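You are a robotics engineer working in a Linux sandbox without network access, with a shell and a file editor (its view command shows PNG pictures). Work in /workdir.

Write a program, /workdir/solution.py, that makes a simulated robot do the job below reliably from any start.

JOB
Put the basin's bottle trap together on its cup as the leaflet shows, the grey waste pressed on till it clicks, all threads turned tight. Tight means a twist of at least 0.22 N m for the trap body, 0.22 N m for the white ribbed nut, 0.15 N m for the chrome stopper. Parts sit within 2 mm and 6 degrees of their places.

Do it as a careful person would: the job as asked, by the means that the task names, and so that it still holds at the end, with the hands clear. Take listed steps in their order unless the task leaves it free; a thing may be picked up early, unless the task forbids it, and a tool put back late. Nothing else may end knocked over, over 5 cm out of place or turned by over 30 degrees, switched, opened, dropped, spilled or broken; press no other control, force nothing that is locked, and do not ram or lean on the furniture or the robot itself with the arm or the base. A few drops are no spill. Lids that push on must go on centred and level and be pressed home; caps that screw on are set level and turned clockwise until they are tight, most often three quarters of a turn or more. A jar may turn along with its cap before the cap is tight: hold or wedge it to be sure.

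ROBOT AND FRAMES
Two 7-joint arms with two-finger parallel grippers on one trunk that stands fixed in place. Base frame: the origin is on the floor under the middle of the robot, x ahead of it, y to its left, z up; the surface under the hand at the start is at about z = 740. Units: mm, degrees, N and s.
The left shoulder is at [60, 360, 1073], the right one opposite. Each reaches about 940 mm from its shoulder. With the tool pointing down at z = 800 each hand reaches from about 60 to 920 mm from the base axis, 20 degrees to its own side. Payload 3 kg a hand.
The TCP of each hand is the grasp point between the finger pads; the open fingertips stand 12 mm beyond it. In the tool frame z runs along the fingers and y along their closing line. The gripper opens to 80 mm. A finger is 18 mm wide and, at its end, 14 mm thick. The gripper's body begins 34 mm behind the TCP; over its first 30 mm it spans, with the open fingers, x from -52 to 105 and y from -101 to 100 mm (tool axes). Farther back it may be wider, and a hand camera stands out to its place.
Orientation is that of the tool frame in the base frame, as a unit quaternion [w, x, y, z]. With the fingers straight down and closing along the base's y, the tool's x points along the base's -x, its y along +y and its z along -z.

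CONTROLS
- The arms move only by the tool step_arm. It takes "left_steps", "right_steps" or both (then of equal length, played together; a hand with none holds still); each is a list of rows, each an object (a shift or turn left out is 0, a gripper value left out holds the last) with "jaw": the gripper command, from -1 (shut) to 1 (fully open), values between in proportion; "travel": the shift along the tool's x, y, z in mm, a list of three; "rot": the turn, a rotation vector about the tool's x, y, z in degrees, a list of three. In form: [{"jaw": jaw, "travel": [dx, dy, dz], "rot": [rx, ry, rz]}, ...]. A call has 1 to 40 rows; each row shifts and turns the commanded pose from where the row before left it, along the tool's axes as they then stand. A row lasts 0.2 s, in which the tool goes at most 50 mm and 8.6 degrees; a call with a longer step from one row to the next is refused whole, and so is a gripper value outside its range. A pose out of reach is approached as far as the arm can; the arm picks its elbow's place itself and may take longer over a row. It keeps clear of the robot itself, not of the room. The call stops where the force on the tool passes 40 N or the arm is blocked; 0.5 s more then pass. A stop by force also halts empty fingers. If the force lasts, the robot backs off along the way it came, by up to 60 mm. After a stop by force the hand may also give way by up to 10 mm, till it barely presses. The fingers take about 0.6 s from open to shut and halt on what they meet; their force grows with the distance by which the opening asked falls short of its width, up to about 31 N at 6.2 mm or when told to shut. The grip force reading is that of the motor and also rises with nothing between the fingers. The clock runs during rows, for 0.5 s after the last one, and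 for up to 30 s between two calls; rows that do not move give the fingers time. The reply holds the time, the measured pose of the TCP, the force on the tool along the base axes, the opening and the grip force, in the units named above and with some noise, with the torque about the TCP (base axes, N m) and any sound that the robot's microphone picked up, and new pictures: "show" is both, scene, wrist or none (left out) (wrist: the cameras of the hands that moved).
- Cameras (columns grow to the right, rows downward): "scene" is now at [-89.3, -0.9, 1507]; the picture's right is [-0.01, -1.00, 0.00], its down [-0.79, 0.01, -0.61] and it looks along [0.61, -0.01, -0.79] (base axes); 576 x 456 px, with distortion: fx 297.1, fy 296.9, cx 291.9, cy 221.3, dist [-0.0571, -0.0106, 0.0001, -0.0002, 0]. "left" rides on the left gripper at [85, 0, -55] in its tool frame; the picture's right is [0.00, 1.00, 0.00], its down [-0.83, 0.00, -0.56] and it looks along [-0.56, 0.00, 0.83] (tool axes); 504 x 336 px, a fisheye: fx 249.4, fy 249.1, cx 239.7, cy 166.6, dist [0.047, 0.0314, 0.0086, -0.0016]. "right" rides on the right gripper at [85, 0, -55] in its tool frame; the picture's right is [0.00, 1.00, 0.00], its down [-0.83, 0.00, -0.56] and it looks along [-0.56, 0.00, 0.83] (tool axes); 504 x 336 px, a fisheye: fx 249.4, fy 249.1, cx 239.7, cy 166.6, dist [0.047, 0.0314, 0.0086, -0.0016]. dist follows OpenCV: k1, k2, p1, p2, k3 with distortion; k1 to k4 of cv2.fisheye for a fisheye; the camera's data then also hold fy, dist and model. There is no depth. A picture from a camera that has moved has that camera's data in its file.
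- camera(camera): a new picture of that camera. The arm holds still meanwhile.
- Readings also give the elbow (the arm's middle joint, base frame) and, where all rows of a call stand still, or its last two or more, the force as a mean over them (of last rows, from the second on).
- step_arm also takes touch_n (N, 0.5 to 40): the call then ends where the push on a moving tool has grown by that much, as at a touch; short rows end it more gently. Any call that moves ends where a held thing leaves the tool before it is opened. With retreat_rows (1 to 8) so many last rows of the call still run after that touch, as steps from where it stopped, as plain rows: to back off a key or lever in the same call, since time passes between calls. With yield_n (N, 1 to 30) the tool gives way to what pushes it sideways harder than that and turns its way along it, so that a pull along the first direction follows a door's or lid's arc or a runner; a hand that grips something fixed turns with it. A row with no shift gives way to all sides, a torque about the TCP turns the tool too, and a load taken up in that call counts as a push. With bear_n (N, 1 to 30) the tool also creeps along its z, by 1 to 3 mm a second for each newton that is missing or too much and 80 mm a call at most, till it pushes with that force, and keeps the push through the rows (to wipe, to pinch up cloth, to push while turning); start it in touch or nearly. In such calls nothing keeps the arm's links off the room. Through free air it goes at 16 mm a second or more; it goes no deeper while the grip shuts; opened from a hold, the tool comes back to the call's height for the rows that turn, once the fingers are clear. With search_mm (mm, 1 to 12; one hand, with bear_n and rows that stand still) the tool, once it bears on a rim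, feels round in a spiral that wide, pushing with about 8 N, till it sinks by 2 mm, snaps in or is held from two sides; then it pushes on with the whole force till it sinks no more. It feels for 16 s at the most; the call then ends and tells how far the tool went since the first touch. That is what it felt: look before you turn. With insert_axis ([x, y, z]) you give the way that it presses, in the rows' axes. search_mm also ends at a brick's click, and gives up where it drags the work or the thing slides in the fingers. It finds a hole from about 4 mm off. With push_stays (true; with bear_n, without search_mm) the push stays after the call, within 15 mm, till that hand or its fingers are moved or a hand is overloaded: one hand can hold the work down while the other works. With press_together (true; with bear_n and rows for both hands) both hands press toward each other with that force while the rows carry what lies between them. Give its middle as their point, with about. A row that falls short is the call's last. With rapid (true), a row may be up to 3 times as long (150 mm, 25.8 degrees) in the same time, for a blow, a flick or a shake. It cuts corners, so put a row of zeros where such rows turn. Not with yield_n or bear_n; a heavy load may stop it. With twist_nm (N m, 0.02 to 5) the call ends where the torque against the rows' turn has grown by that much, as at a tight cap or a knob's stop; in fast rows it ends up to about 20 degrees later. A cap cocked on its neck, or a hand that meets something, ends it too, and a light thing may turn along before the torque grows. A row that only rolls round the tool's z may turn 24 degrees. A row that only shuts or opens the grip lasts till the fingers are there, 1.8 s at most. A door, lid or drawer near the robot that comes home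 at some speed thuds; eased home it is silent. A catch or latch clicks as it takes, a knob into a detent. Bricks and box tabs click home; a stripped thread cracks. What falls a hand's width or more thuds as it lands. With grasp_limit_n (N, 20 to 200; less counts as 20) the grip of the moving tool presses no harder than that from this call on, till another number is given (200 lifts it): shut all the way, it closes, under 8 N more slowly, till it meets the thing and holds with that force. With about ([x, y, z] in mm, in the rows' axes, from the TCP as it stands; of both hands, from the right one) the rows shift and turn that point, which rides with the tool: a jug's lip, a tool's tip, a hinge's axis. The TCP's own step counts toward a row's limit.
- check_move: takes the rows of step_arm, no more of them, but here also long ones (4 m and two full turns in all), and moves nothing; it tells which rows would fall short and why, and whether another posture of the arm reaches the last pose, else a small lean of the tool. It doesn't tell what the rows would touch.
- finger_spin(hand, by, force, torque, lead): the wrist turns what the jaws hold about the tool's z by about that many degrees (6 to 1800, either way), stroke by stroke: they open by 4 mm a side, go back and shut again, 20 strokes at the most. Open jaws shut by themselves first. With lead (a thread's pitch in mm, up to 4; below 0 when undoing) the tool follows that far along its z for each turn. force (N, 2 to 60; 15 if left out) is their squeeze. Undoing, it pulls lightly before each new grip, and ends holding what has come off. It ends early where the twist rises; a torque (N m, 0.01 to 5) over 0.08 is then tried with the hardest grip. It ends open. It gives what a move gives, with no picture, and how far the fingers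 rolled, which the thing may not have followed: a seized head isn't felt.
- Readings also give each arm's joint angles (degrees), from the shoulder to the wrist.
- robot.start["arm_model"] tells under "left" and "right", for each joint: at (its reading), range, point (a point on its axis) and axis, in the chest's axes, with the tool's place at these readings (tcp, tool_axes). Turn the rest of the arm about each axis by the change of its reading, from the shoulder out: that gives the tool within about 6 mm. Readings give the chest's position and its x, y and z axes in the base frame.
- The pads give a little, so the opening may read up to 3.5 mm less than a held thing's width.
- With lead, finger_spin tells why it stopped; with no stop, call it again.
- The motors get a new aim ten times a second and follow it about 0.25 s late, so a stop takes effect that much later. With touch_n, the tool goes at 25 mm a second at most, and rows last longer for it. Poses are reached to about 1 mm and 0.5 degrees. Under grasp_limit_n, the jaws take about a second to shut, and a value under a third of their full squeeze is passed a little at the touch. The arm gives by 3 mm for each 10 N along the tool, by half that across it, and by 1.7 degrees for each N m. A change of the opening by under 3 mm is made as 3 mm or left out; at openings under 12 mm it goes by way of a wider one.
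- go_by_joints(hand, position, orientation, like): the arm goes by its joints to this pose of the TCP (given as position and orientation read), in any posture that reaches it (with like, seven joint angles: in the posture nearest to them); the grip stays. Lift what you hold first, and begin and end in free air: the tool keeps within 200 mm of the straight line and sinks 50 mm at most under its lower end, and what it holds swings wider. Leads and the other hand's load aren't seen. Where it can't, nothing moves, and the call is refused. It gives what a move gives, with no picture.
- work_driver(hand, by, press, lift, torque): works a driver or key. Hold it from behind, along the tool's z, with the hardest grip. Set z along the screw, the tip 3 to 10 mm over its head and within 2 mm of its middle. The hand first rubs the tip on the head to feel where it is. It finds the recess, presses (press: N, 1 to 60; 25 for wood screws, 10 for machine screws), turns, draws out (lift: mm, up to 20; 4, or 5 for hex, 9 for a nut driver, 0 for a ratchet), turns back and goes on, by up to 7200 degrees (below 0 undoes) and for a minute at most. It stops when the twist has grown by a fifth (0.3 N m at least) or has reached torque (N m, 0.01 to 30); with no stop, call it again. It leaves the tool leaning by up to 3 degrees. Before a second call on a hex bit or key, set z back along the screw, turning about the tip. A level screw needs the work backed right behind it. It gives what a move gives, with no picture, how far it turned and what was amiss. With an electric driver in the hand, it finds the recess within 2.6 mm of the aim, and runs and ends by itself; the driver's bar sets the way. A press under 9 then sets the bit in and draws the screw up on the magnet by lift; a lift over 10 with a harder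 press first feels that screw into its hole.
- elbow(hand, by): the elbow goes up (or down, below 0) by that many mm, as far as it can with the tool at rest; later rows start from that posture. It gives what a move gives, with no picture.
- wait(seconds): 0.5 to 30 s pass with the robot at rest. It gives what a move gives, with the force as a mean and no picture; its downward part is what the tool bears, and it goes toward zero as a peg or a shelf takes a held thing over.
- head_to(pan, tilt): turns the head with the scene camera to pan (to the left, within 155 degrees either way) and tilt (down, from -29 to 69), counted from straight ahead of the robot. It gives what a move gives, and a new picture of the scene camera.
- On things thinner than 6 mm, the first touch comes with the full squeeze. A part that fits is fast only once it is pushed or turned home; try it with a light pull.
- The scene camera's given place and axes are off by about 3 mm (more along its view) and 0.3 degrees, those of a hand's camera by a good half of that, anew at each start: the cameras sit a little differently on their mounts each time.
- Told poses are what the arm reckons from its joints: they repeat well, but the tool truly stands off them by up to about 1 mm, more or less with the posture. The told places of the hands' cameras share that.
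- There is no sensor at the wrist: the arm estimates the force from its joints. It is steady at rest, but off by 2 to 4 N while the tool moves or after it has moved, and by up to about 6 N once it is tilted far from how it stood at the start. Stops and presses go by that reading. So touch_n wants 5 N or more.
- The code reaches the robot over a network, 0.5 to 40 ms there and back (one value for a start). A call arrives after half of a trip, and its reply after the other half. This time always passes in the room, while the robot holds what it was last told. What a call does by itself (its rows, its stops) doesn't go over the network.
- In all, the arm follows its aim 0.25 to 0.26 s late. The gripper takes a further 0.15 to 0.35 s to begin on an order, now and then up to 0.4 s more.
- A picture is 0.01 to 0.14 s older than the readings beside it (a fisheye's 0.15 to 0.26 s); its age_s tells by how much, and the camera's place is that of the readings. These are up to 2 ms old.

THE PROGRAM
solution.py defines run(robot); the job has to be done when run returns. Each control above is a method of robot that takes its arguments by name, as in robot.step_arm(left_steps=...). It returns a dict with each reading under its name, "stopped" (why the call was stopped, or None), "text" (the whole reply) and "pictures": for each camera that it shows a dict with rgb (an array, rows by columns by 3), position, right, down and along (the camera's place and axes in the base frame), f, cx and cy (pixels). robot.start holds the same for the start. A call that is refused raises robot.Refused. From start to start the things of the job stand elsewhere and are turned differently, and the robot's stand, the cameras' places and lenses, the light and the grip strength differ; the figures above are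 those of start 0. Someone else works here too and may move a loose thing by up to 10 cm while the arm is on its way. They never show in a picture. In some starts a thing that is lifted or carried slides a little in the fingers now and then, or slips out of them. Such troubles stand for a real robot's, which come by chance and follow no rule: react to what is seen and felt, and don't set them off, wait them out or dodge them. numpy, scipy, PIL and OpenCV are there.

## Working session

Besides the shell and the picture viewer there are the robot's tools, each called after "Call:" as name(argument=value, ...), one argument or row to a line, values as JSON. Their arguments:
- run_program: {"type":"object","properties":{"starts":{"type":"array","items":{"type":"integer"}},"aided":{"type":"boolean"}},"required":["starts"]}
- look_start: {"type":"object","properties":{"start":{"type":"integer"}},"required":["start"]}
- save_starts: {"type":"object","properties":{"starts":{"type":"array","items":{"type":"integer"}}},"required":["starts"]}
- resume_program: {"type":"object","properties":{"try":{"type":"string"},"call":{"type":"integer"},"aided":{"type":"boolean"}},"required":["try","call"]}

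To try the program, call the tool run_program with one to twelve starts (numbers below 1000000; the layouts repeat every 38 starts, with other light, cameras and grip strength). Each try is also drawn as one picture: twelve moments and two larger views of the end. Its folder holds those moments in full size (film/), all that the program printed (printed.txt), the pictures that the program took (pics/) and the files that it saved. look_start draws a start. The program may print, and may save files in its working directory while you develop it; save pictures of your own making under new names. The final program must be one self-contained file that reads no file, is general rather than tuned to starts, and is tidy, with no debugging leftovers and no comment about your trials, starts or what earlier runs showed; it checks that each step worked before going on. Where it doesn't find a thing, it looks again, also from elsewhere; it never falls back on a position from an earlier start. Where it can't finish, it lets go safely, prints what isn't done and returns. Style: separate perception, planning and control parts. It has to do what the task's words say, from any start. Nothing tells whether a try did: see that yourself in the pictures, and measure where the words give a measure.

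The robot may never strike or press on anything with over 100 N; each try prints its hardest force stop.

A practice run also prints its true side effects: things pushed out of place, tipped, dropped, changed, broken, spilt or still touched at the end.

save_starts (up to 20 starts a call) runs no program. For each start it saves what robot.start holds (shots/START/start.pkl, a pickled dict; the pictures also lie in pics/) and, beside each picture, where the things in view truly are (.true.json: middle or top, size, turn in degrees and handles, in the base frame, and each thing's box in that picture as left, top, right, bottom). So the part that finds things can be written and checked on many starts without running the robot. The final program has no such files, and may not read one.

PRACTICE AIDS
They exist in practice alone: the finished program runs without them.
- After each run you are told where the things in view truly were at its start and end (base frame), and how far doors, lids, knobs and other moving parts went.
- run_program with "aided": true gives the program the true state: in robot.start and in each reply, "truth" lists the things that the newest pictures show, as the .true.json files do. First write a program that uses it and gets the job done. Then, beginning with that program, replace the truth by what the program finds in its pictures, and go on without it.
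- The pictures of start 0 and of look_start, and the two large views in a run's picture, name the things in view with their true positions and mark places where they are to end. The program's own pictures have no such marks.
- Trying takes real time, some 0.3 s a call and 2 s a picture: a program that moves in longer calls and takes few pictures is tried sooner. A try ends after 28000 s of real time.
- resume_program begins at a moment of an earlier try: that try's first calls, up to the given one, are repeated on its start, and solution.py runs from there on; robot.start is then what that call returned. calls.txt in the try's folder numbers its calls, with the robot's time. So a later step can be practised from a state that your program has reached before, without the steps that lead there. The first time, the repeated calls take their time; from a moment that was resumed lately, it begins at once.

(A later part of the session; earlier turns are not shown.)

```bash
cd /workdir && cat src/c_planning.py src/c_plans.py
```

```text
# ======================================================================
# Planning
# ======================================================================

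@dataclass
class Plan:
    cost: float
    tool: np.ndarray          # the pose that the tool is to take
    joints: np.ndarray        # the posture in which the arm arrives there, or at a stand-off before it


class Kinematics:
    """Forward and inverse kinematics of one arm, for many postures at once."""

    def __init__(self, model, chest):
        self.zero = np.array(model['at'])
        self.low, self.high = np.array(model['range']).T
        self.points = carry(chest, np.array(model['point']))
        axes = np.array(model['axis']) @ chest[:3, :3].T
        self.axes = axes / norm(axes)[:, None]
        self.cross = np.array([np.cross(np.eye(3), axis) for axis in self.axes])
        tool = shift(*model['tcp'])
        tool[:3, :3] = Rotation.from_matrix(np.array(model['tool_axes']).T).as_matrix()
        self.tool = chest @ tool

    def forward(self, joints):
        """Tool poses, and a point on and the direction of each joint's axis."""
        angles = np.radians(joints - self.zero)[:, :, None, None]
        turns = np.eye(3) + np.sin(angles) * self.cross + (1 - np.cos(angles)) * (self.cross @ self.cross)
        link = np.tile(np.eye(4), (len(joints), 1, 1))
        points, axes = np.empty((2, len(joints), 7, 3))
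        for j in range(7):
            points[:, j] = link[:, :3, :3] @ self.points[j] + link[:, :3, 3]
            axes[:, j] = link[:, :3, :3] @ self.axes[j]
            link[:, :3, :3] = link[:, :3, :3] @ turns[:, j]
            link[:, :3, 3] = points[:, j] - link[:, :3, :3] @ self.points[j]
        return link @ self.tool, points, axes

    def solve(self, targets, joints, rounds=40):
        """Postures near `joints` for the target poses, and which of them get there."""
        joints = np.array(np.broadcast_to(joints, (len(targets), 7)), float)
        middle, half = (self.low + self.high) / 2, (self.high - self.low) / 2
        for left in range(rounds, -1, -1):
            tools, points, axes = self.forward(joints)
            twist = Rotation.from_matrix(targets[:, :3, :3] @ tools[:, :3, :3].transpose(0, 2, 1))
            error = np.c_[(targets[:, :3, 3] - tools[:, :3, 3]) / 300, twist.as_rotvec()][..., None]
            if not left:
                break
            columns = np.concatenate([np.cross(axes, tools[:, None, :3, 3] - points) / 300, axes], 2)
            jacobian = columns.transpose(0, 2, 1)
            ease = -np.radians(joints) * [0, 0, 0.25, 0, 0.05, 0, 0] - 0.5 * ((joints - middle) / half) ** 7
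            ease = ease[..., None] * (left > 8)
            step = (ease + columns @ np.linalg.solve(jacobian @ columns + 2e-3 * np.eye(6),
                                                     error - jacobian @ ease))[..., 0]
            step *= np.minimum(1, 0.4 / (abs(step).max(1, keepdims=True) + 1e-9))
            joints = np.clip(joints + np.degrees(step), self.low + 5, self.high - 5)
        return joints, norm(error[..., 0]) < 2e-3

    def strain(self, joints):
        """How awkward postures are: near limits, stretched out or with the elbow swung aside."""
        room = np.minimum(joints - self.low, self.high - joints)
        return ((np.maximum(25 - room, 0) ** 2).sum(-1) / 200 + (joints[..., 2] / 60) ** 2
                + (np.maximum(45 - joints[..., 3], 0) / 15) ** 2
                + (np.maximum(20 - joints[..., 5], 0) / 10) ** 2)

    def postures(self, targets):
        """The easiest posture for each target pose and its strain (infinite out of reach)."""
        seeds = np.array([[0, 15, 0, 110, 0, 55, roll] for roll in (-160, -45, 70)], float)
        joints, reached = self.solve(np.repeat(targets, len(seeds), 0), np.tile(seeds, (len(targets), 1)))
        strain = np.where(reached, self.strain(joints), np.inf).reshape(len(targets), -1)
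        best = np.arange(len(targets)) * len(seeds) + strain.argmin(1)
        return joints[best], strain.min(1)

    def arm_balls(self, joints):
        """Middles and radii of balls that cover the forearm and the wrist."""
        _, points, axes = self.forward(joints)
        elbow, wrist = points[:, 3], points[:, 5]
        middles = [wrist + share * (elbow - wrist) for share in (0, 0.25, 0.5, 0.75, 1)]
        middles += [wrist + 65 * side * axes[:, 5] for side in (-1, 1)]
        return np.stack(middles, 1), np.array([65, 70, 70, 70, 75, 55, 55], float)


def room_of(distance, poses, balls):
    """The least free space round the balls at each pose, by a distance function."""
    return (distance(carry(poses, balls[:, :3])) - balls[:, 3]).min(-1)


def arm_room(world, kinematics, joints):
    middles, radii = kinematics.arm_balls(joints)
    return (world.distance(middles) - radii).min(-1)


def plan_look(world, hand, target, distance, elevations=(75, 60), headings=steps(12), unlike=None):
    """A Plan for a free view of the target, or None.

    `unlike` is a camera position that the new one should lie well to the side of.
    """
    cameras = np.array([shift(*target) @ turn(Z, heading) @ turn(Y, 90 + elevation) @ turn(Z, 90)
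                        @ shift(z=-distance) for elevation in elevations for heading in headings])
    tools = cameras @ turn(X, -6) @ inverse(hand.mount)
    sight = target + (cameras[:, None, :3, 3] - target) * np.linspace(75 / distance, 1, 8)[:, None]
    cost = np.maximum(35 - world.things_distance(sight).min(1), 0) / 5
    if unlike is not None:
        cost += np.maximum(0.75 - norm(cameras[:, :3, 3] - unlike) / distance, 0) * 12
    cost[room_of(world.distance, tools, hand.balls()) < 25] = np.inf
    joints, strain = hand.kinematics.postures(tools)
    cost += strain + norm(joints - hand.joints) / 150
    cost[arm_room(world, hand.kinematics, joints) < 25] = np.inf
    best = cost.argmin()
    return Plan(cost[best], tools[best], joints[best]) if np.isfinite(cost[best]) else None


def plan_rest(world, hand):
    """Tool pose and posture for an idle hand: up, back, and as far aside as the wall allows."""
    spots = np.array([[380, aside if hand.side == 'left' else -aside, 1150.0] for aside in range(520, 200, -20)])
    goal = shift(*spots[np.argmax(world.wall_distance(spots) > 150)]) @ TOOL_DOWN
    return goal, hand.kinematics.postures(goal[None])[0][0]


def plan_route(world, hand, goal, goal_joints):
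    """How to get to a pose: (where to rise to, pose and posture to swing to), or None.

    The last bit, from the end of the swing to the goal, is a straight line. A swing is fast, so it
    must not come down to a height at which something might stand unseen.
    """
    kinematics, balls = hand.kinematics, hand.balls()
    tallest = BOARD_Z + max([SHAPES['pipe'].height] + [thing.shape.height for thing in world.things.values()])
    ends = np.array([hand.pose, goal])
    end_room = room_of(world.distance, ends, balls) - 2
    heights = np.array([0, 40, 80, 130, 190, 260])
    raised = [kinematics.solve(moved(np.tile(end, (len(heights), 1, 1)), heights[:, None] * Z), joints)[0]
              for end, joints in zip(ends, (hand.joints, goal_joints))]
    raised[0][0], raised[1][0] = hand.joints, goal_joints
    tools = [kinematics.forward(joints)[0] for joints in raised]
    tools[0][0], tools[1][0] = ends
    for up, down in sorted(itertools.product(range(len(heights)), repeat=2), key=sum):
        swing = np.linspace(raised[0][up], raised[1][down], 40)
        legs = np.vstack([np.linspace(hand.joints, raised[0][up], 8), np.linspace(raised[1][down], goal_joints, 8)])
        path = kinematics.forward(swing)[0]
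        from_ends = norm(path[:, None, :3, 3] - ends[:, :3, 3])
        wanted = np.clip((end_room + from_ends / 6).min(1), 8, 25)
        lowest = room_of(lambda points: points[..., 2], path, balls)
        if ((lowest > np.minimum(np.maximum.accumulate(lowest) - 25, tallest + 10)).all()
                and (room_of(world.distance, path, balls) > wanted).all()
                and arm_room(world, kinematics, swing).min() > 15
                and room_of(world.distance, kinematics.forward(legs)[0], balls).min() > min(end_room.min() - 4, 6)):
            return tools[0][up] if up else None, tools[1][down], raised[1][down]
    return None


FINGER_COUNT = len(finger_balls(0))
MOST_LEAN = 52                # of the tool, when it picks a part up or sets it down
STAND_OFF = 55                # how far back along the tool a hand waits before it grips
HOLDER_STAND_OFF = 130
AIM_ASIDE = 45                # where the trap stands, along the tool's x, to be seen past the fingers
REGRIP_COST = 25


def lean_of(tools):
    return 180 - tilt_of(tools)


def awkwardness(tools):
    """The cost of gripping with the tool leaning, or with one finger lower than the other."""
    return (lean_of(tools) / 25) ** 2 + (tools[..., 2, 1] / 0.12) ** 2


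def crowding(world, tools, balls, but=()):
    """The cost of having things close to the hand at each pose; infinite where it would hit one."""
    room = room_of(lambda points: world.things_distance(points, but), tools, balls)
    return np.where(room < 4, np.inf, (np.maximum(22 - room, 0) / 7) ** 2)


def clears_floor(distance, tools, balls):
    return ((room_of(distance, tools, balls[:FINGER_COUNT]) > 0.3)
            & (room_of(distance, tools, balls[FINGER_COUNT:]) > 5))


def cheapest(world, hand, tools, costs, stand_offs):
    """The Plan for the best of some tool poses that the arm can take, or None."""
    kinematics, ranked = hand.kinematics, np.argsort(costs)[:np.isfinite(costs).sum()]
    for first in range(0, min(len(ranked), 800), 100):
        batch = ranked[first:first + 100]
        joints, strain = kinematics.postures(tools[batch])
        waiting, reached = kinematics.solve(stand_offs[batch], joints)
        room = np.minimum(arm_room(world, kinematics, joints), arm_room(world, kinematics, waiting))
        total = np.where(reached & (room > 10), costs[batch] + strain + kinematics.strain(waiting), np.inf)
        best = total.argmin()
        if np.isfinite(total[best]):
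            return Plan(total[best], tools[batch[best]], waiting[best])
    return None


def straight_grip(name):
    """The tool in a part's frame when it holds the part from above."""
    return shift(0, PARTS[name].aside, PARTS[name].grip) @ TOOL_DOWN


def restings(name, grips):
    """For each grip: the best pose in which to set the part on a floor at height 0, and what that costs."""
    shape, balls = SHAPES[name], hand_balls(PARTS[name].opening)
    poses, costs = np.zeros(grips.shape), np.full(len(grips), np.inf)
    for tilt, roll in itertools.product(REST_TILTS[name], (-90, 90) if name == 'body' else steps(36)):
        pose = turn(Y, tilt) @ turn(Z, roll) @ shift(*-shape.middle)
        pose = moved(pose, -carry(pose, shape.hull)[:, 2].min() * Z)
        tools = pose @ grips
        cost = tilt / 3 + awkwardness(tools)
        better = (cost < costs) & (lean_of(tools) < MOST_LEAN + 8)
        better[better] = clears_floor(lambda points: points[..., 2], tools[better], balls)
        poses[better], costs[better] = pose, cost[better]
    return poses, costs


@functools.cache
def grip_choices(name):
    """The ways to grip a part, and what each costs in further handling.

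    A straight grip is best. Any other serves to set the part down more upright or more freely.
    """
    part = PARTS[name]
    slanted = [shift(y=part.aside) @ turn(Y, slant) @ shift(z=part.grip - part.pivot) @ TOOL_DOWN
               for slant in np.arange(-180, 180, 7.5)]
    grips = np.array([handle @ turn(Z, heading) @ grip for handle in (shift(z=part.pivot), *part.spare_handles)
                      for heading in steps(36) for grip in slanted])
    grips = grips[np.min([room_of(SHAPES[name].distance, grips @ shift(z=-back), hand_balls(part.opening))
                          for back in (0, 15, 35)], 0) > 0.5]
    poses, costs = restings(name, grips)
    useful = np.isfinite(costs) & (lean_of(poses @ grips) < MOST_LEAN)
    return grips[useful], (costs + REGRIP_COST * (lean_of(grips) > 1))[useful]


def plan_pick(world, hand, name):
    """The Plan for gripping a part where it lies, or None."""
    balls = hand_balls(PARTS[name].opening)
    grips, costs = grip_choices(name)
    tools = world.things[name].pose @ grips
    costs = costs + awkwardness(tools)
    if name == 'body':
        costs += 2 * (1 + grips[:, 0, 0])     # its outlet is best kept out of the camera's view
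    fair = (lean_of(tools) < MOST_LEAN) & (abs(tools[:, 2, 1]) < 0.45)
    fair[fair] = clears_floor(world.floor_distance, tools[fair], balls)
    tools, costs = tools[fair], costs[fair]
    for back in (0, 15, 35, STAND_OFF):
        costs += crowding(world, tools @ shift(z=-back), balls, but=[name]) / 4
        costs += crowding(world, moved(tools, back * Z), balls, but=[name]) / 4
    return cheapest(world, hand, tools, costs, tools @ shift(z=-STAND_OFF))


def board_spots(world, margin):
    return plan_grid(world.board, BOARD_HALF - margin, 20).reshape(-1, 3)


def elbow_room(world, spots):
    """How far spots on the board are from everything that stands up from it."""
    distances = [world.things_distance(spots + height * Z) for height in (5, 30, 80)]
    return np.min(distances + [rails.distance(spots) for rails in world.rails], 0)


def overshadowing(traps, height, parts):
    """The cost of having a trap of that height close to the wrist when a part is picked up."""
    wrists = parts - 0.25 * height * X
    return (np.maximum(70 + 0.55 * height - norm((wrists - traps)[..., :2]), 0) / 25) ** 2


def plan_work_spots(world, hands):
    """Spots on the board with their costs for building the trap: in easy reach of both hands, with room round them."""
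    spots = board_spots(world, 50)
    spots = spots[abs(spots[:, 1]) < 200]
    costs = (np.maximum(100 - elbow_room(world, spots), 0) / 15) ** 2 + (spots[:, 1] / 120) ** 2
    height = 0
    for name, part in PARTS.items():
        if name in world.things:
            costs += overshadowing(spots, height, world.things[name].middle)
        height = max(height, part.seat + SHAPES[name].height)
    farthest = np.array([shift(*spot + [AIM_ASIDE, 0, 270]) @ TOOL_DOWN for spot in spots])
    for hand in hands:
        costs += hand.kinematics.postures(farthest)[1]
    return spots, costs


def plan_spare_spots(world, hand):
    """Spots on the board with their costs for setting the held part down."""
    reach = hand.load.shape.reach
    spots = board_spots(world, 15 + reach * 0.8)
    room = elbow_room(world, spots) - reach
    costs = (np.maximum(60 - room, 0) / 25) ** 2 + norm(spots - hand.pose[:3, 3]) / 200
    if 'cup' in world.things:
        costs += overshadowing(world.things['cup'].middle, world.things['cup'].shape.height, spots)
    return spots, np.where(room > 0, costs, np.inf)


def plan_set_down(world, hand, name, spots, spot_costs, pickers=()):
    """The Plan for resting the held part on one of the spots, or None.

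    If there are `pickers`, one of those hands is to get a good grip on it there.
    """
    grip, balls = inverse(hand.load.pose), hand_balls(PARTS[name].opening)
    (resting,), (cost,) = restings(name, grip[None])
    order = np.argsort(spot_costs)[:70]
    poses = np.array([shift(*spots[i]) @ turn(Z, heading) @ resting for i in order for heading in steps(18)])
    tools = poses @ grip
    costs = cost + np.repeat(spot_costs[order], 18) + crowding(world, tools, hand.balls())
    costs += 6 * poses[:, 0, 2]               # a lying part is best gripped with its top toward the robot
    for away in (tools, tools @ shift(z=-STAND_OFF), moved(tools, STAND_OFF * Z)):
        costs += crowding(world, away, balls) / 2
    plans = []
    while len(plans) < 4 and (plan := cheapest(world, hand, tools, costs, moved(tools, STAND_OFF * Z))):
        if not pickers:
            return plan
        there = Thing(hand.load.shape, plan.tool @ hand.load.pose)
        picks = [plan_pick(world.but_with(name, there), picker, name) for picker in pickers]
        plan.cost += min([pick.cost for pick in picks if pick], default=200)
        plans.append(plan)
        costs[norm(poses[:, :3, 3] - there.pose[:3, 3]) < 45] = np.inf
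    return min(plans, key=lambda plan: plan.cost, default=None)


WOUND_UP, RUN_OUT = 90, -180    # the last joint's angles at the ends of a stroke
STROKE = WOUND_UP - RUN_OUT
TIGHTENING_TURN = 45
# Heights over the cup's foot at which the trap can be held against the twist on each thread.
HOLDS = {'body': (18, 25), 'nut': (18, 25, 50, 65, 85), 'stopper': (18, 25, 50, 65, 85, 127, 167)}


def plan_over(world, hand, height, grip, roll=-20, headings=steps(24), aside=0):
    """The Plan for a grip on something that high on the trap, with the last joint near `roll`; or None.

    The hand is to arrive that far `aside`, back along the tool's x.
    """
    kinematics = hand.kinematics
    tools = np.array([world.things['cup'].pose @ shift(z=height) @ turn(Z, heading) @ grip for heading in headings])
    joints, costs = kinematics.postures(tools)
    waiting, reached = kinematics.solve(tools @ shift(-aside), joints)
    costs += np.where(reached, abs(joints[:, 6] - roll) / 60, np.inf) + crowding(world, tools, hand.balls(), but=['cup'])
    best = costs.argmin()
    return Plan(costs[best], tools[best], waiting[best]) if np.isfinite(costs[best]) else None


def side_grips(shape, name):
    """Grips from the side by which the trap can be held while that part is tightened, and their costs."""
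    grips = np.array([turn(Z, heading) @ shift(z=height) @ turn(Y, 90 + pitch) @ turn(Z, roll) @ shift(z=-3)
                      for heading in steps(24) for height in HOLDS[name] for pitch in (0, 7, 14, 21)
                      for roll in (0, 180)])
    room = np.min([room_of(shape.distance, grips @ shift(z=-back), hand_balls(gap))
                   for back, gap in ((0, 68), (0, 80), (25, 80), (50, 80))], 0).reshape(24, -1)
    swing = range(-1, 5 if name == 'body' else 2)     # in steps of heading: the outlet turns with the body
    room = np.min([np.roll(room, -step, 0) for step in swing], 0).ravel()
    return grips[room > 3], np.maximum(6 - room[room > 3], 0)


def plan_hold(world, hand, holder, name):
    """How the holder keeps the trap still while the hand, now over it, tightens a part; or None.

    It gives the hand's roll from where it is, how far it must lift the trap for the holder to fit,
    and the holder's Plan.
    """
    trap, balls = world.things['cup'], hand_balls(80)
    grips, grip_costs = side_grips(trap.shape, name)
    rolls = hand.joints[6] - np.arange(WOUND_UP, RUN_OUT + TIGHTENING_TURN, -15)
    top = placed(hand.pose, carry(trap.pose, (PARTS[name].seat + PARTS[name].grip) * Z[None])[0])
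    tops = np.array([top @ turn(Z, roll) for roll in rolls])
    swept = hand_balls(PARTS[name].opening)
    swept = np.vstack([np.c_[carry(turn(Z, degrees), swept[:, :3]), swept[:, 3]]
                       for degrees in np.linspace(0, TIGHTENING_TURN, 4)])
    for lift in (0, 45, 70, 100, 130):
        tools = moved(trap.pose, lift * Z) @ grips
        costs = grip_costs + sum(crowding(world, tools @ shift(z=-back), balls, but=['cup'])
                                 for back in np.linspace(0, HOLDER_STAND_OFF, 5)) / 3
        costs[room_of(world.floor_distance, tools, balls) < 10] = np.inf
        costs[tools[:, 1, 2] * (1 if holder.side == 'right' else -1) < 0.1] = np.inf
        while (plan := cheapest(world, holder, tools, costs, tools @ shift(z=-HOLDER_STAND_OFF))) and plan.cost < 12:
            middles = carry(plan.tool, balls[:, :3]) - lift * Z
            room = room_of(lambda points: (norm(points[..., None, :] - middles) - balls[:, 3]).min(-1), tops, swept)
            if room.max() > 14:
                return rolls[room.argmax()], lift, plan
            costs[(tools == plan.tool).all((1, 2))] = np.inf
    return None
```

```bash
cd /workdir && cat src/a_geometry.py
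```

```text
"""Puts a basin's bottle trap together on its cup with a two-armed robot.

The file has five parts: geometry and shapes, perception, planning, control, and
the job itself. Units are mm, degrees, N and N m. A pose is a 4x4 matrix (or a
stack of them), in the base frame unless it says otherwise.
"""
import copy
import functools
import itertools
from dataclasses import dataclass

import cv2
import numpy as np
from scipy.spatial.transform import Rotation

# ======================================================================
# Geometry and shapes
# ======================================================================

X, Y, Z = np.eye(3)


class Trouble(Exception):
    """A step did not go as it should."""


def shift(x=0.0, y=0.0, z=0.0):
    pose = np.eye(4)
    pose[:3, 3] = x, y, z
    return pose


def turn(axis, degrees):
    pose = np.eye(4)
    pose[:3, :3] = cv2.Rodrigues(np.radians(degrees) * np.asarray(axis, float))[0]
    return pose


def moved(pose, offset):
    """The pose shifted along the base axes."""
    pose = np.array(pose)
    pose[..., :3, 3] += offset
    return pose


def placed(pose, position):
    """The pose with its origin put there."""
    return moved(pose, position - pose[:3, 3])


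def spun(pose, axis, degrees, about):
    """The pose turned about a line through the point `about`."""
    return moved(turn(axis, degrees) @ moved(pose, -about), about)


def carry(pose, points):
    """Points of a frame, in the frame that `pose` is given in."""
    return points @ np.swapaxes(pose[..., :3, :3], -1, -2) + pose[..., None, :3, 3]


def inverse(pose):
    return np.linalg.inv(pose)


def norm(vectors):
    return np.linalg.norm(vectors, axis=-1)


def tilt_of(pose):
    """Angle between the pose's z and the vertical."""
    return np.degrees(np.arccos(np.clip(pose[..., 2, 2], -1, 1)))


def heading_of(vector):
    return np.degrees(np.arctan2(vector[1], vector[0]))


def axis_angle(first, second):
    """Angle between the z axes of two poses."""
    return tilt_of(inverse(first) @ second)


def levelled(pose):
    """The pose with its z turned upright by the shortest way."""
    side = np.cross(pose[:3, 2], Z)
    return spun(pose, side / (norm(side) + 1e-12), tilt_of(pose), pose[:3, 3])


def steps(count):
    """Evenly spread angles round a circle."""
    return np.arange(count) * 360.0 / count


def circle(radius, z, count):
    angles = np.radians(steps(count))
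    return np.c_[radius * np.cos(angles), radius * np.sin(angles), np.full(count, z)]


TOOL_DOWN = turn(Y, 180)


@dataclass
class Piece:
    """A solid of revolution about the z of `frame`.

    tubes: (inner radius, outer radius, bottom, top) of the stuff it is made of.
    rims: (radius, height) of the circles that show as edges in a picture.
    """
    frame: np.ndarray
    tubes: list
    rims: list


class Shape:
    """A rigid thing made of pieces; its origin is the middle of its foot."""

    def __init__(self, *pieces):
        self.pieces = pieces
        self.hull = np.vstack([
            carry(piece.frame, circle(outer, z, 16))
            for piece in pieces for _, outer, bottom, top in piece.tubes
            for z in np.linspace(bottom, top, 2 + int((top - bottom) / 25))])
        rims = [carry(piece.frame, circle(radius, z, 6 + int(radius * 1.2)))
                for piece in pieces for radius, z in piece.rims] or [np.zeros((0, 3))]
        self.rim_points = np.vstack(rims)
        self.rim_ways = np.vstack([(np.roll(rim, -1, 0) - np.roll(rim, 1, 0)) / 2 for rim in rims])
        self.skin = np.vstack([
            carry(piece.frame, circle(radius, z, 12))
            for piece in pieces for inner, outer, bottom, top in piece.tubes
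            for radius, z in [((inner + outer) / 2, bottom), ((inner + outer) / 2, top)]
            + [(outer, z) for z in np.arange(bottom + 6, top - 4, 16)]])
        self.height = self.hull[:, 2].max()
        self.middle = np.array([0, 0, self.height / 2])
        self.reach = norm(self.hull - self.middle).max()

    def topped(self, other, height):
        """This shape with another one sitting at that height."""
        return Shape(*self.pieces, *(Piece(shift(z=height) @ p.frame, p.tubes, p.rims)
                                     for p in other.pieces))

    def crown(self, depth=30):
        """The round top of this shape, down to that depth."""
        pieces = []
        for piece in self.pieces:
            cut = self.height - depth - piece.frame[2, 3]
            tubes = [(inner, outer, max(bottom, cut), top) for inner, outer, bottom, top in piece.tubes if top > cut]
            if tubes and tilt_of(piece.frame) < 1:
                pieces.append(Piece(piece.frame, tubes, [rim for rim in piece.rims if rim[1] > cut]))
        return Shape(*pieces)

    def distance(self, points):
        """How far points (in the shape's frame) are from the stuff; 0 inside."""
        nearest = np.full(points.shape[:-1], np.inf)
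        for piece in self.pieces:
            local = (points - piece.frame[:3, 3]) @ piece.frame[:3, :3]
            radius, z = np.hypot(local[..., 0], local[..., 1]), local[..., 2]
            for inner, outer, bottom, top in piece.tubes:
                across = np.maximum(np.maximum(inner - radius, radius - outer), 0)
                along = np.maximum(np.maximum(bottom - z, z - top), 0)
                nearest = np.minimum(nearest, np.hypot(across, along))
        return nearest

    def outline(self, eye):
        """Points on the edges that show from the eye, and the stretch of edge each stands for."""
        points, ways = [self.rim_points], [self.rim_ways]
        for piece in self.pieces:
            x, y, _ = (eye - piece.frame[:3, 3]) @ piece.frame[:3, :3]
            for _, outer, bottom, top in piece.tubes:
                count = int((top - bottom) / 4.5)
                if count > 1 and np.hypot(x, y) > outer + 1:
                    angles = np.arctan2(y, x) + np.repeat([-1, 1], count) * np.arccos(outer / np.hypot(x, y))
                    heights = bottom + (top - bottom) * np.tile(np.arange(count) + 0.5, 2) / count
                    points.append(carry(piece.frame, np.c_[outer * np.cos(angles), outer * np.sin(angles), heights]))
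                    ways.append(np.tile(piece.frame[:3, 2] * (top - bottom) / count, (2 * count, 1)))
        points, ways = np.vstack(points), np.vstack(ways)
        shown = ~self.hides(points, eye)
        return points[shown], ways[shown]

    def hides(self, points, eye, skin=0.25):
        """Which of the points the shape hides from the eye (both in its frame)."""
        hidden = np.zeros(len(points), bool)
        for piece in self.pieces:
            start = (points - piece.frame[:3, 3]) @ piece.frame[:3, :3]
            way = (eye - points) @ piece.frame[:3, :3] + 1e-9
            inner, outer, bottom, top = np.array(piece.tubes, float).T[:, :, None]
            enter = (bottom + skin - start[:, 2]) / way[:, 2]
            leave = (top - skin - start[:, 2]) / way[:, 2]
            first = np.maximum(np.minimum(enter, leave), 0)
            last = np.minimum(np.maximum(enter, leave), 1)
            a = way[:, 0] ** 2 + way[:, 1] ** 2
            b = start[:, 0] * way[:, 0] + start[:, 1] * way[:, 1]
            c = start[:, 0] ** 2 + start[:, 1] ** 2
            closest = np.minimum(np.maximum(-b / a, first), last)
            near, at_first, at_last = ((a * t + 2 * b) * t + c for t in (closest, first, last))
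            walled = (np.maximum(at_first, at_last) > (inner + skin) ** 2) | (inner == 0)
            hidden |= ((first < last) & (near < (outer - skin) ** 2) & walled).any(0)
        return hidden


def round_shape(tubes, rims):
    return Shape(Piece(np.eye(4), tubes, rims))


def ring_shape(inner, outer, height):
    return round_shape([(inner, outer, 0, height)],
                       [(r, z) for r in (inner, outer) for z in (0, height)])


SHAPES = {
    'cup': round_shape([(0, 27.4, 0, 3), (19.3, 27.4, 3, 36), (19.3, 22.3, 36, 52)],
                       [(27.4, 1.5), (27.4, 36), (22.3, 52), (19.3, 52)]),
    'seal': ring_shape(23.0, 27.3, 5),
    'body': Shape(
        Piece(np.eye(4), [(23.4, 28, 0, 13.4), (0, 25.6, 13.4, 58.7), (0, 22.3, 58.7, 61.7), (16.2, 20.6, 61.7, 84)],
              [(27.7, 0), (24.4, 0), (27.8, 13.4), (25.6, 58.7), (20.8, 61.7), (19.9, 84), (16.2, 84)]),
        Piece(shift(z=36.5) @ turn(Y, 90), [(0, 17.4, 20, 44), (0, 21.2, 44, 57.5)],
              [(21, 44.3), (20.5, 57.5), (15.6, 57.5)])),
    'pipe': ring_shape(12.9, 15.7, 92),
    'washer': ring_shape(16.4, 20.2, 9),
    'nut': round_shape([(21, 25.6, 0, 19), (16.3, 25.6, 19, 22)],
                       [(25.6, 1.2), (21, 0), (25.6, 21.2), (16.3, 22)]),
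    'waste': round_shape([(16.6, 20, 0, 25), (16.6, 28, 25, 29), (16.6, 19.5, 29, 33), (0, 16.6, 18, 22),
                          (0, 4, 22, 50)],
                         [(20, 0), (16.6, 0), (28, 25.2), (28, 29), (19.5, 33), (16.6, 33), (3.7, 50)]),
    'gasket': ring_shape(20.5, 27.9, 6),
    'strainer': round_shape([(4, 14, 0, 8.5), (4, 28, 8.5, 12)],
                            [(14, 0), (28, 8.5), (28, 11.4), (4, 12.4)]),
    'stopper': round_shape([(0, 10, 0, 12.7), (0, 18.1, 12.7, 21), (0, 8, 21, 24)],
                           [(10, 0), (18.1, 12.7), (18.1, 21)]),
}

# The tilts at which each part can rest on a level surface.
REST_TILTS = {'cup': (0, 90), 'seal': (0,), 'body': (0, 93), 'pipe': (0, 90), 'washer': (0,), 'nut': (0, 90, 180),
              'waste': (0, 73, 138), 'gasket': (0,), 'strainer': (0, 31, 180), 'stopper': (0, 59, 180)}
ON_RAILS = ('seal', 'gasket')


@dataclass
class Part:
    """How a part is handled. The first three heights are of its foot over the cup's; the others count from its foot."""
    title: str
    meets: float              # where it first meets the trap
    lands: float              # where it stops when it is put on
    seat: float               # where it sits in the end
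    grip: float               # height of the TCP in a straight grip
    pivot: float              # height about which a slanted grip is turned
    width: float              # finger gap when it is held
    aside: float = 0.0        # how far off its axis a ring is gripped by its wall
    soft: bool = False        # it squashes between the fingers
    press: tuple = None       # finger gap and height of the face for pressing it down
    pitch: float = None       # of its thread
    tight: float = None       # the twist that it must have
    spare_handles: tuple = ()  # other round places by which it can be moved

    @property
    def opening(self):
        return 68.0 if self.soft else 16.0 if self.aside else self.width + 16

    @property
    def ring(self):
        return self.soft or self.aside > 0


# In the leaflet's order.
PARTS = {
    'cup': Part('trap cup', 0, 0, 0, 30, 24, 53),
    'seal': Part('red seal', 52, 50.5, 36, 13.5, 4, 5, aside=24.2, press=(47, 5)),
    'body': Part('trap body', 52, 47, 41, 77, 73, 40.7, press=(24, 84), pitch=2.0, tight=0.22,
                 spare_handles=(shift(51, 0, 36.5) @ turn(Y, 90),)),
    'pipe': Part('chrome pipe', 125, 81, 81, 82, 76, 30.8, press=(14, 92), spare_handles=(shift(z=46),)),
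    'washer': Part('blue washer', 173, 169, 125, 16, 7, 5.5, aside=17.5, press=(34.5, 9)),
    'nut': Part('white ribbed nut', 173, 122, 116, 26, 17, 50, press=(38, 22), pitch=2.0, tight=0.22),
    'waste': Part('grey waste', 173, 160, 155, 29, 27, 54.6, press=(43, 29)),
    'gasket': Part('black gasket', 188, 188, 184, 12.5, 4, 32, soft=True, press=(43, 6)),
    'strainer': Part('chrome strainer', 205, 186, 182, 16, 10, 55, press=(24, 12)),
    'stopper': Part('chrome stopper', 205, 202, 194, 22, 17, 35.2, press=(18, 22), pitch=1.25, tight=0.15),
}


def built(name, with_it=True):
    """The shape of the trap when it is built up to this part."""
    shape = SHAPES['cup']
    for other in list(PARTS)[1:list(PARTS).index(name) + with_it]:
        shape = shape.topped(SHAPES[other], PARTS[other].seat)
    return shape


TABLE_Z = 740.0
BOARD_Z = 750.0
BOARD_HALF = np.array([140.0, 330.0])
RAIL_Z = 758.0
RAILS = round_shape([(0, 33, 0, RAIL_Z - BOARD_Z)], [])
LEAFLET_HALF = 210.0          # half its width; its origin is the middle of its front edge
LEAFLET_TOP = np.array([135.0, 265.0])   # how far back and how high its upper edge is
LEAFLET_DEPTH = 193.0


def finger_balls(gap):
    """Balls (x, y, z, radius) in the tool frame that cover the fingers."""
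    tips = [(x, out, z, 2) for x in (-7, 0, 7) for out in (2, 7.5, 13) for z in (10, 3, -4)]
    shanks = [(x, out, z, 6) for x in (-4.5, 4.5) for out, z in ((14, -10), (19, -18), (20, -28), (8, -30))]
    finger = np.array(tips + shanks, float) + [0, gap / 2, 0, 0]
    return np.vstack([finger, finger * [1, -1, 1, 1]])


HAND_BALLS = np.array(
    [(x, y, -48, 14) for x in (-13, 0, 13) for y in np.linspace(-87, 87, 13)]      # front of the palm
    + [(0, y, -75, 31) for y in np.linspace(-72, 72, 7)]                           # back of the palm
    + [(-38, 0, -66, 18), (-38, 0, -84, 18)]                                       # cable box
    + [(88, 0, -60, 23), (55, 0, -80, 15)]                                         # camera and its stay
    + [(0, y, -122, 28) for y in (-60, 60)] + [(0, 0, -135, 50), (0, 0, -205, 60)],  # last two links
    float)


def hand_balls(gap):
    return np.vstack([finger_balls(gap), HAND_BALLS])


@dataclass
class Thing:
    shape: Shape
    pose: np.ndarray

    @property
    def middle(self):
        return carry(self.pose, self.shape.middle[None])[0]

    def distance(self, points):
        local = (points - self.pose[:3, 3]) @ self.pose[:3, :3]
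        rough = norm(local - self.shape.middle) - self.shape.reach
        near = rough < 110
        rough[near] = self.shape.distance(local[near])
        return rough

    def hides(self, points, eye, skin=0.25):
        local = carry(inverse(self.pose), np.vstack([points, eye]))
        return self.shape.hides(local[:-1], local[-1], skin)


class World:
    """Where everything is known to be."""

    def __init__(self):
        self.board = None
        self.leaflet = None
        self.wall = None          # how far to the right of the board's middle
        self.rails = []
        self.idle_arm = None      # balls round the arm that is not at work
        self.things = {}          # by name; 'cup' is the trap as far as it is built

    def but_with(self, name, thing):
        """The world as it would be with a thing in another place, and neither arm in the way."""
        world = copy.copy(self)
        world.things, world.idle_arm = {**self.things, name: thing}, None
        return world

    def past_board(self, points):
        """How far points lie outside the board's outline, seen from above; below 0 inside."""
        local = (points - self.board[:3, 3]) @ self.board[:3, :2]
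        return (abs(local) - BOARD_HALF).max(-1)

    def floor_at(self, points):
        return np.where(self.past_board(points) < 0, BOARD_Z, TABLE_Z)

    def floor_distance(self, points):
        distance = points[..., 2] - TABLE_Z
        if self.board is not None:
            distance = np.minimum(distance, np.maximum(self.past_board(points), points[..., 2] - BOARD_Z))
        for rails in self.rails:
            distance = np.minimum(distance, rails.distance(points))
        return distance

    def leaflet_distance(self, points):
        if self.leaflet is None:
            return np.full(points.shape[:-1], np.inf)
        back, side, up = np.moveaxis((points - self.leaflet[:3, 3]) @ self.leaflet[:3, :3], -1, 0)
        face = (up * LEAFLET_TOP[0] - back * LEAFLET_TOP[1]) / norm(LEAFLET_TOP)
        return np.max([face, abs(side) - LEAFLET_HALF, up - LEAFLET_TOP[1], back - LEAFLET_DEPTH], 0) - 10

    def wall_distance(self, points):
        return (points - self.board[:3, 3]) @ self.board[:3, 1] + self.wall

    def things_distance(self, points, but=()):
        distance = np.minimum(self.leaflet_distance(points), self.wall_distance(points))
        for *middle, radius in self.idle_arm if self.idle_arm is not None else ():
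            distance = np.minimum(distance, norm(points - middle) - radius)
        for name, thing in self.things.items():
            if name not in but:
                distance = np.minimum(distance, thing.distance(points))
        return distance

    def distance(self, points, but=()):
        return np.minimum(self.floor_distance(points), self.things_distance(points, but))
```

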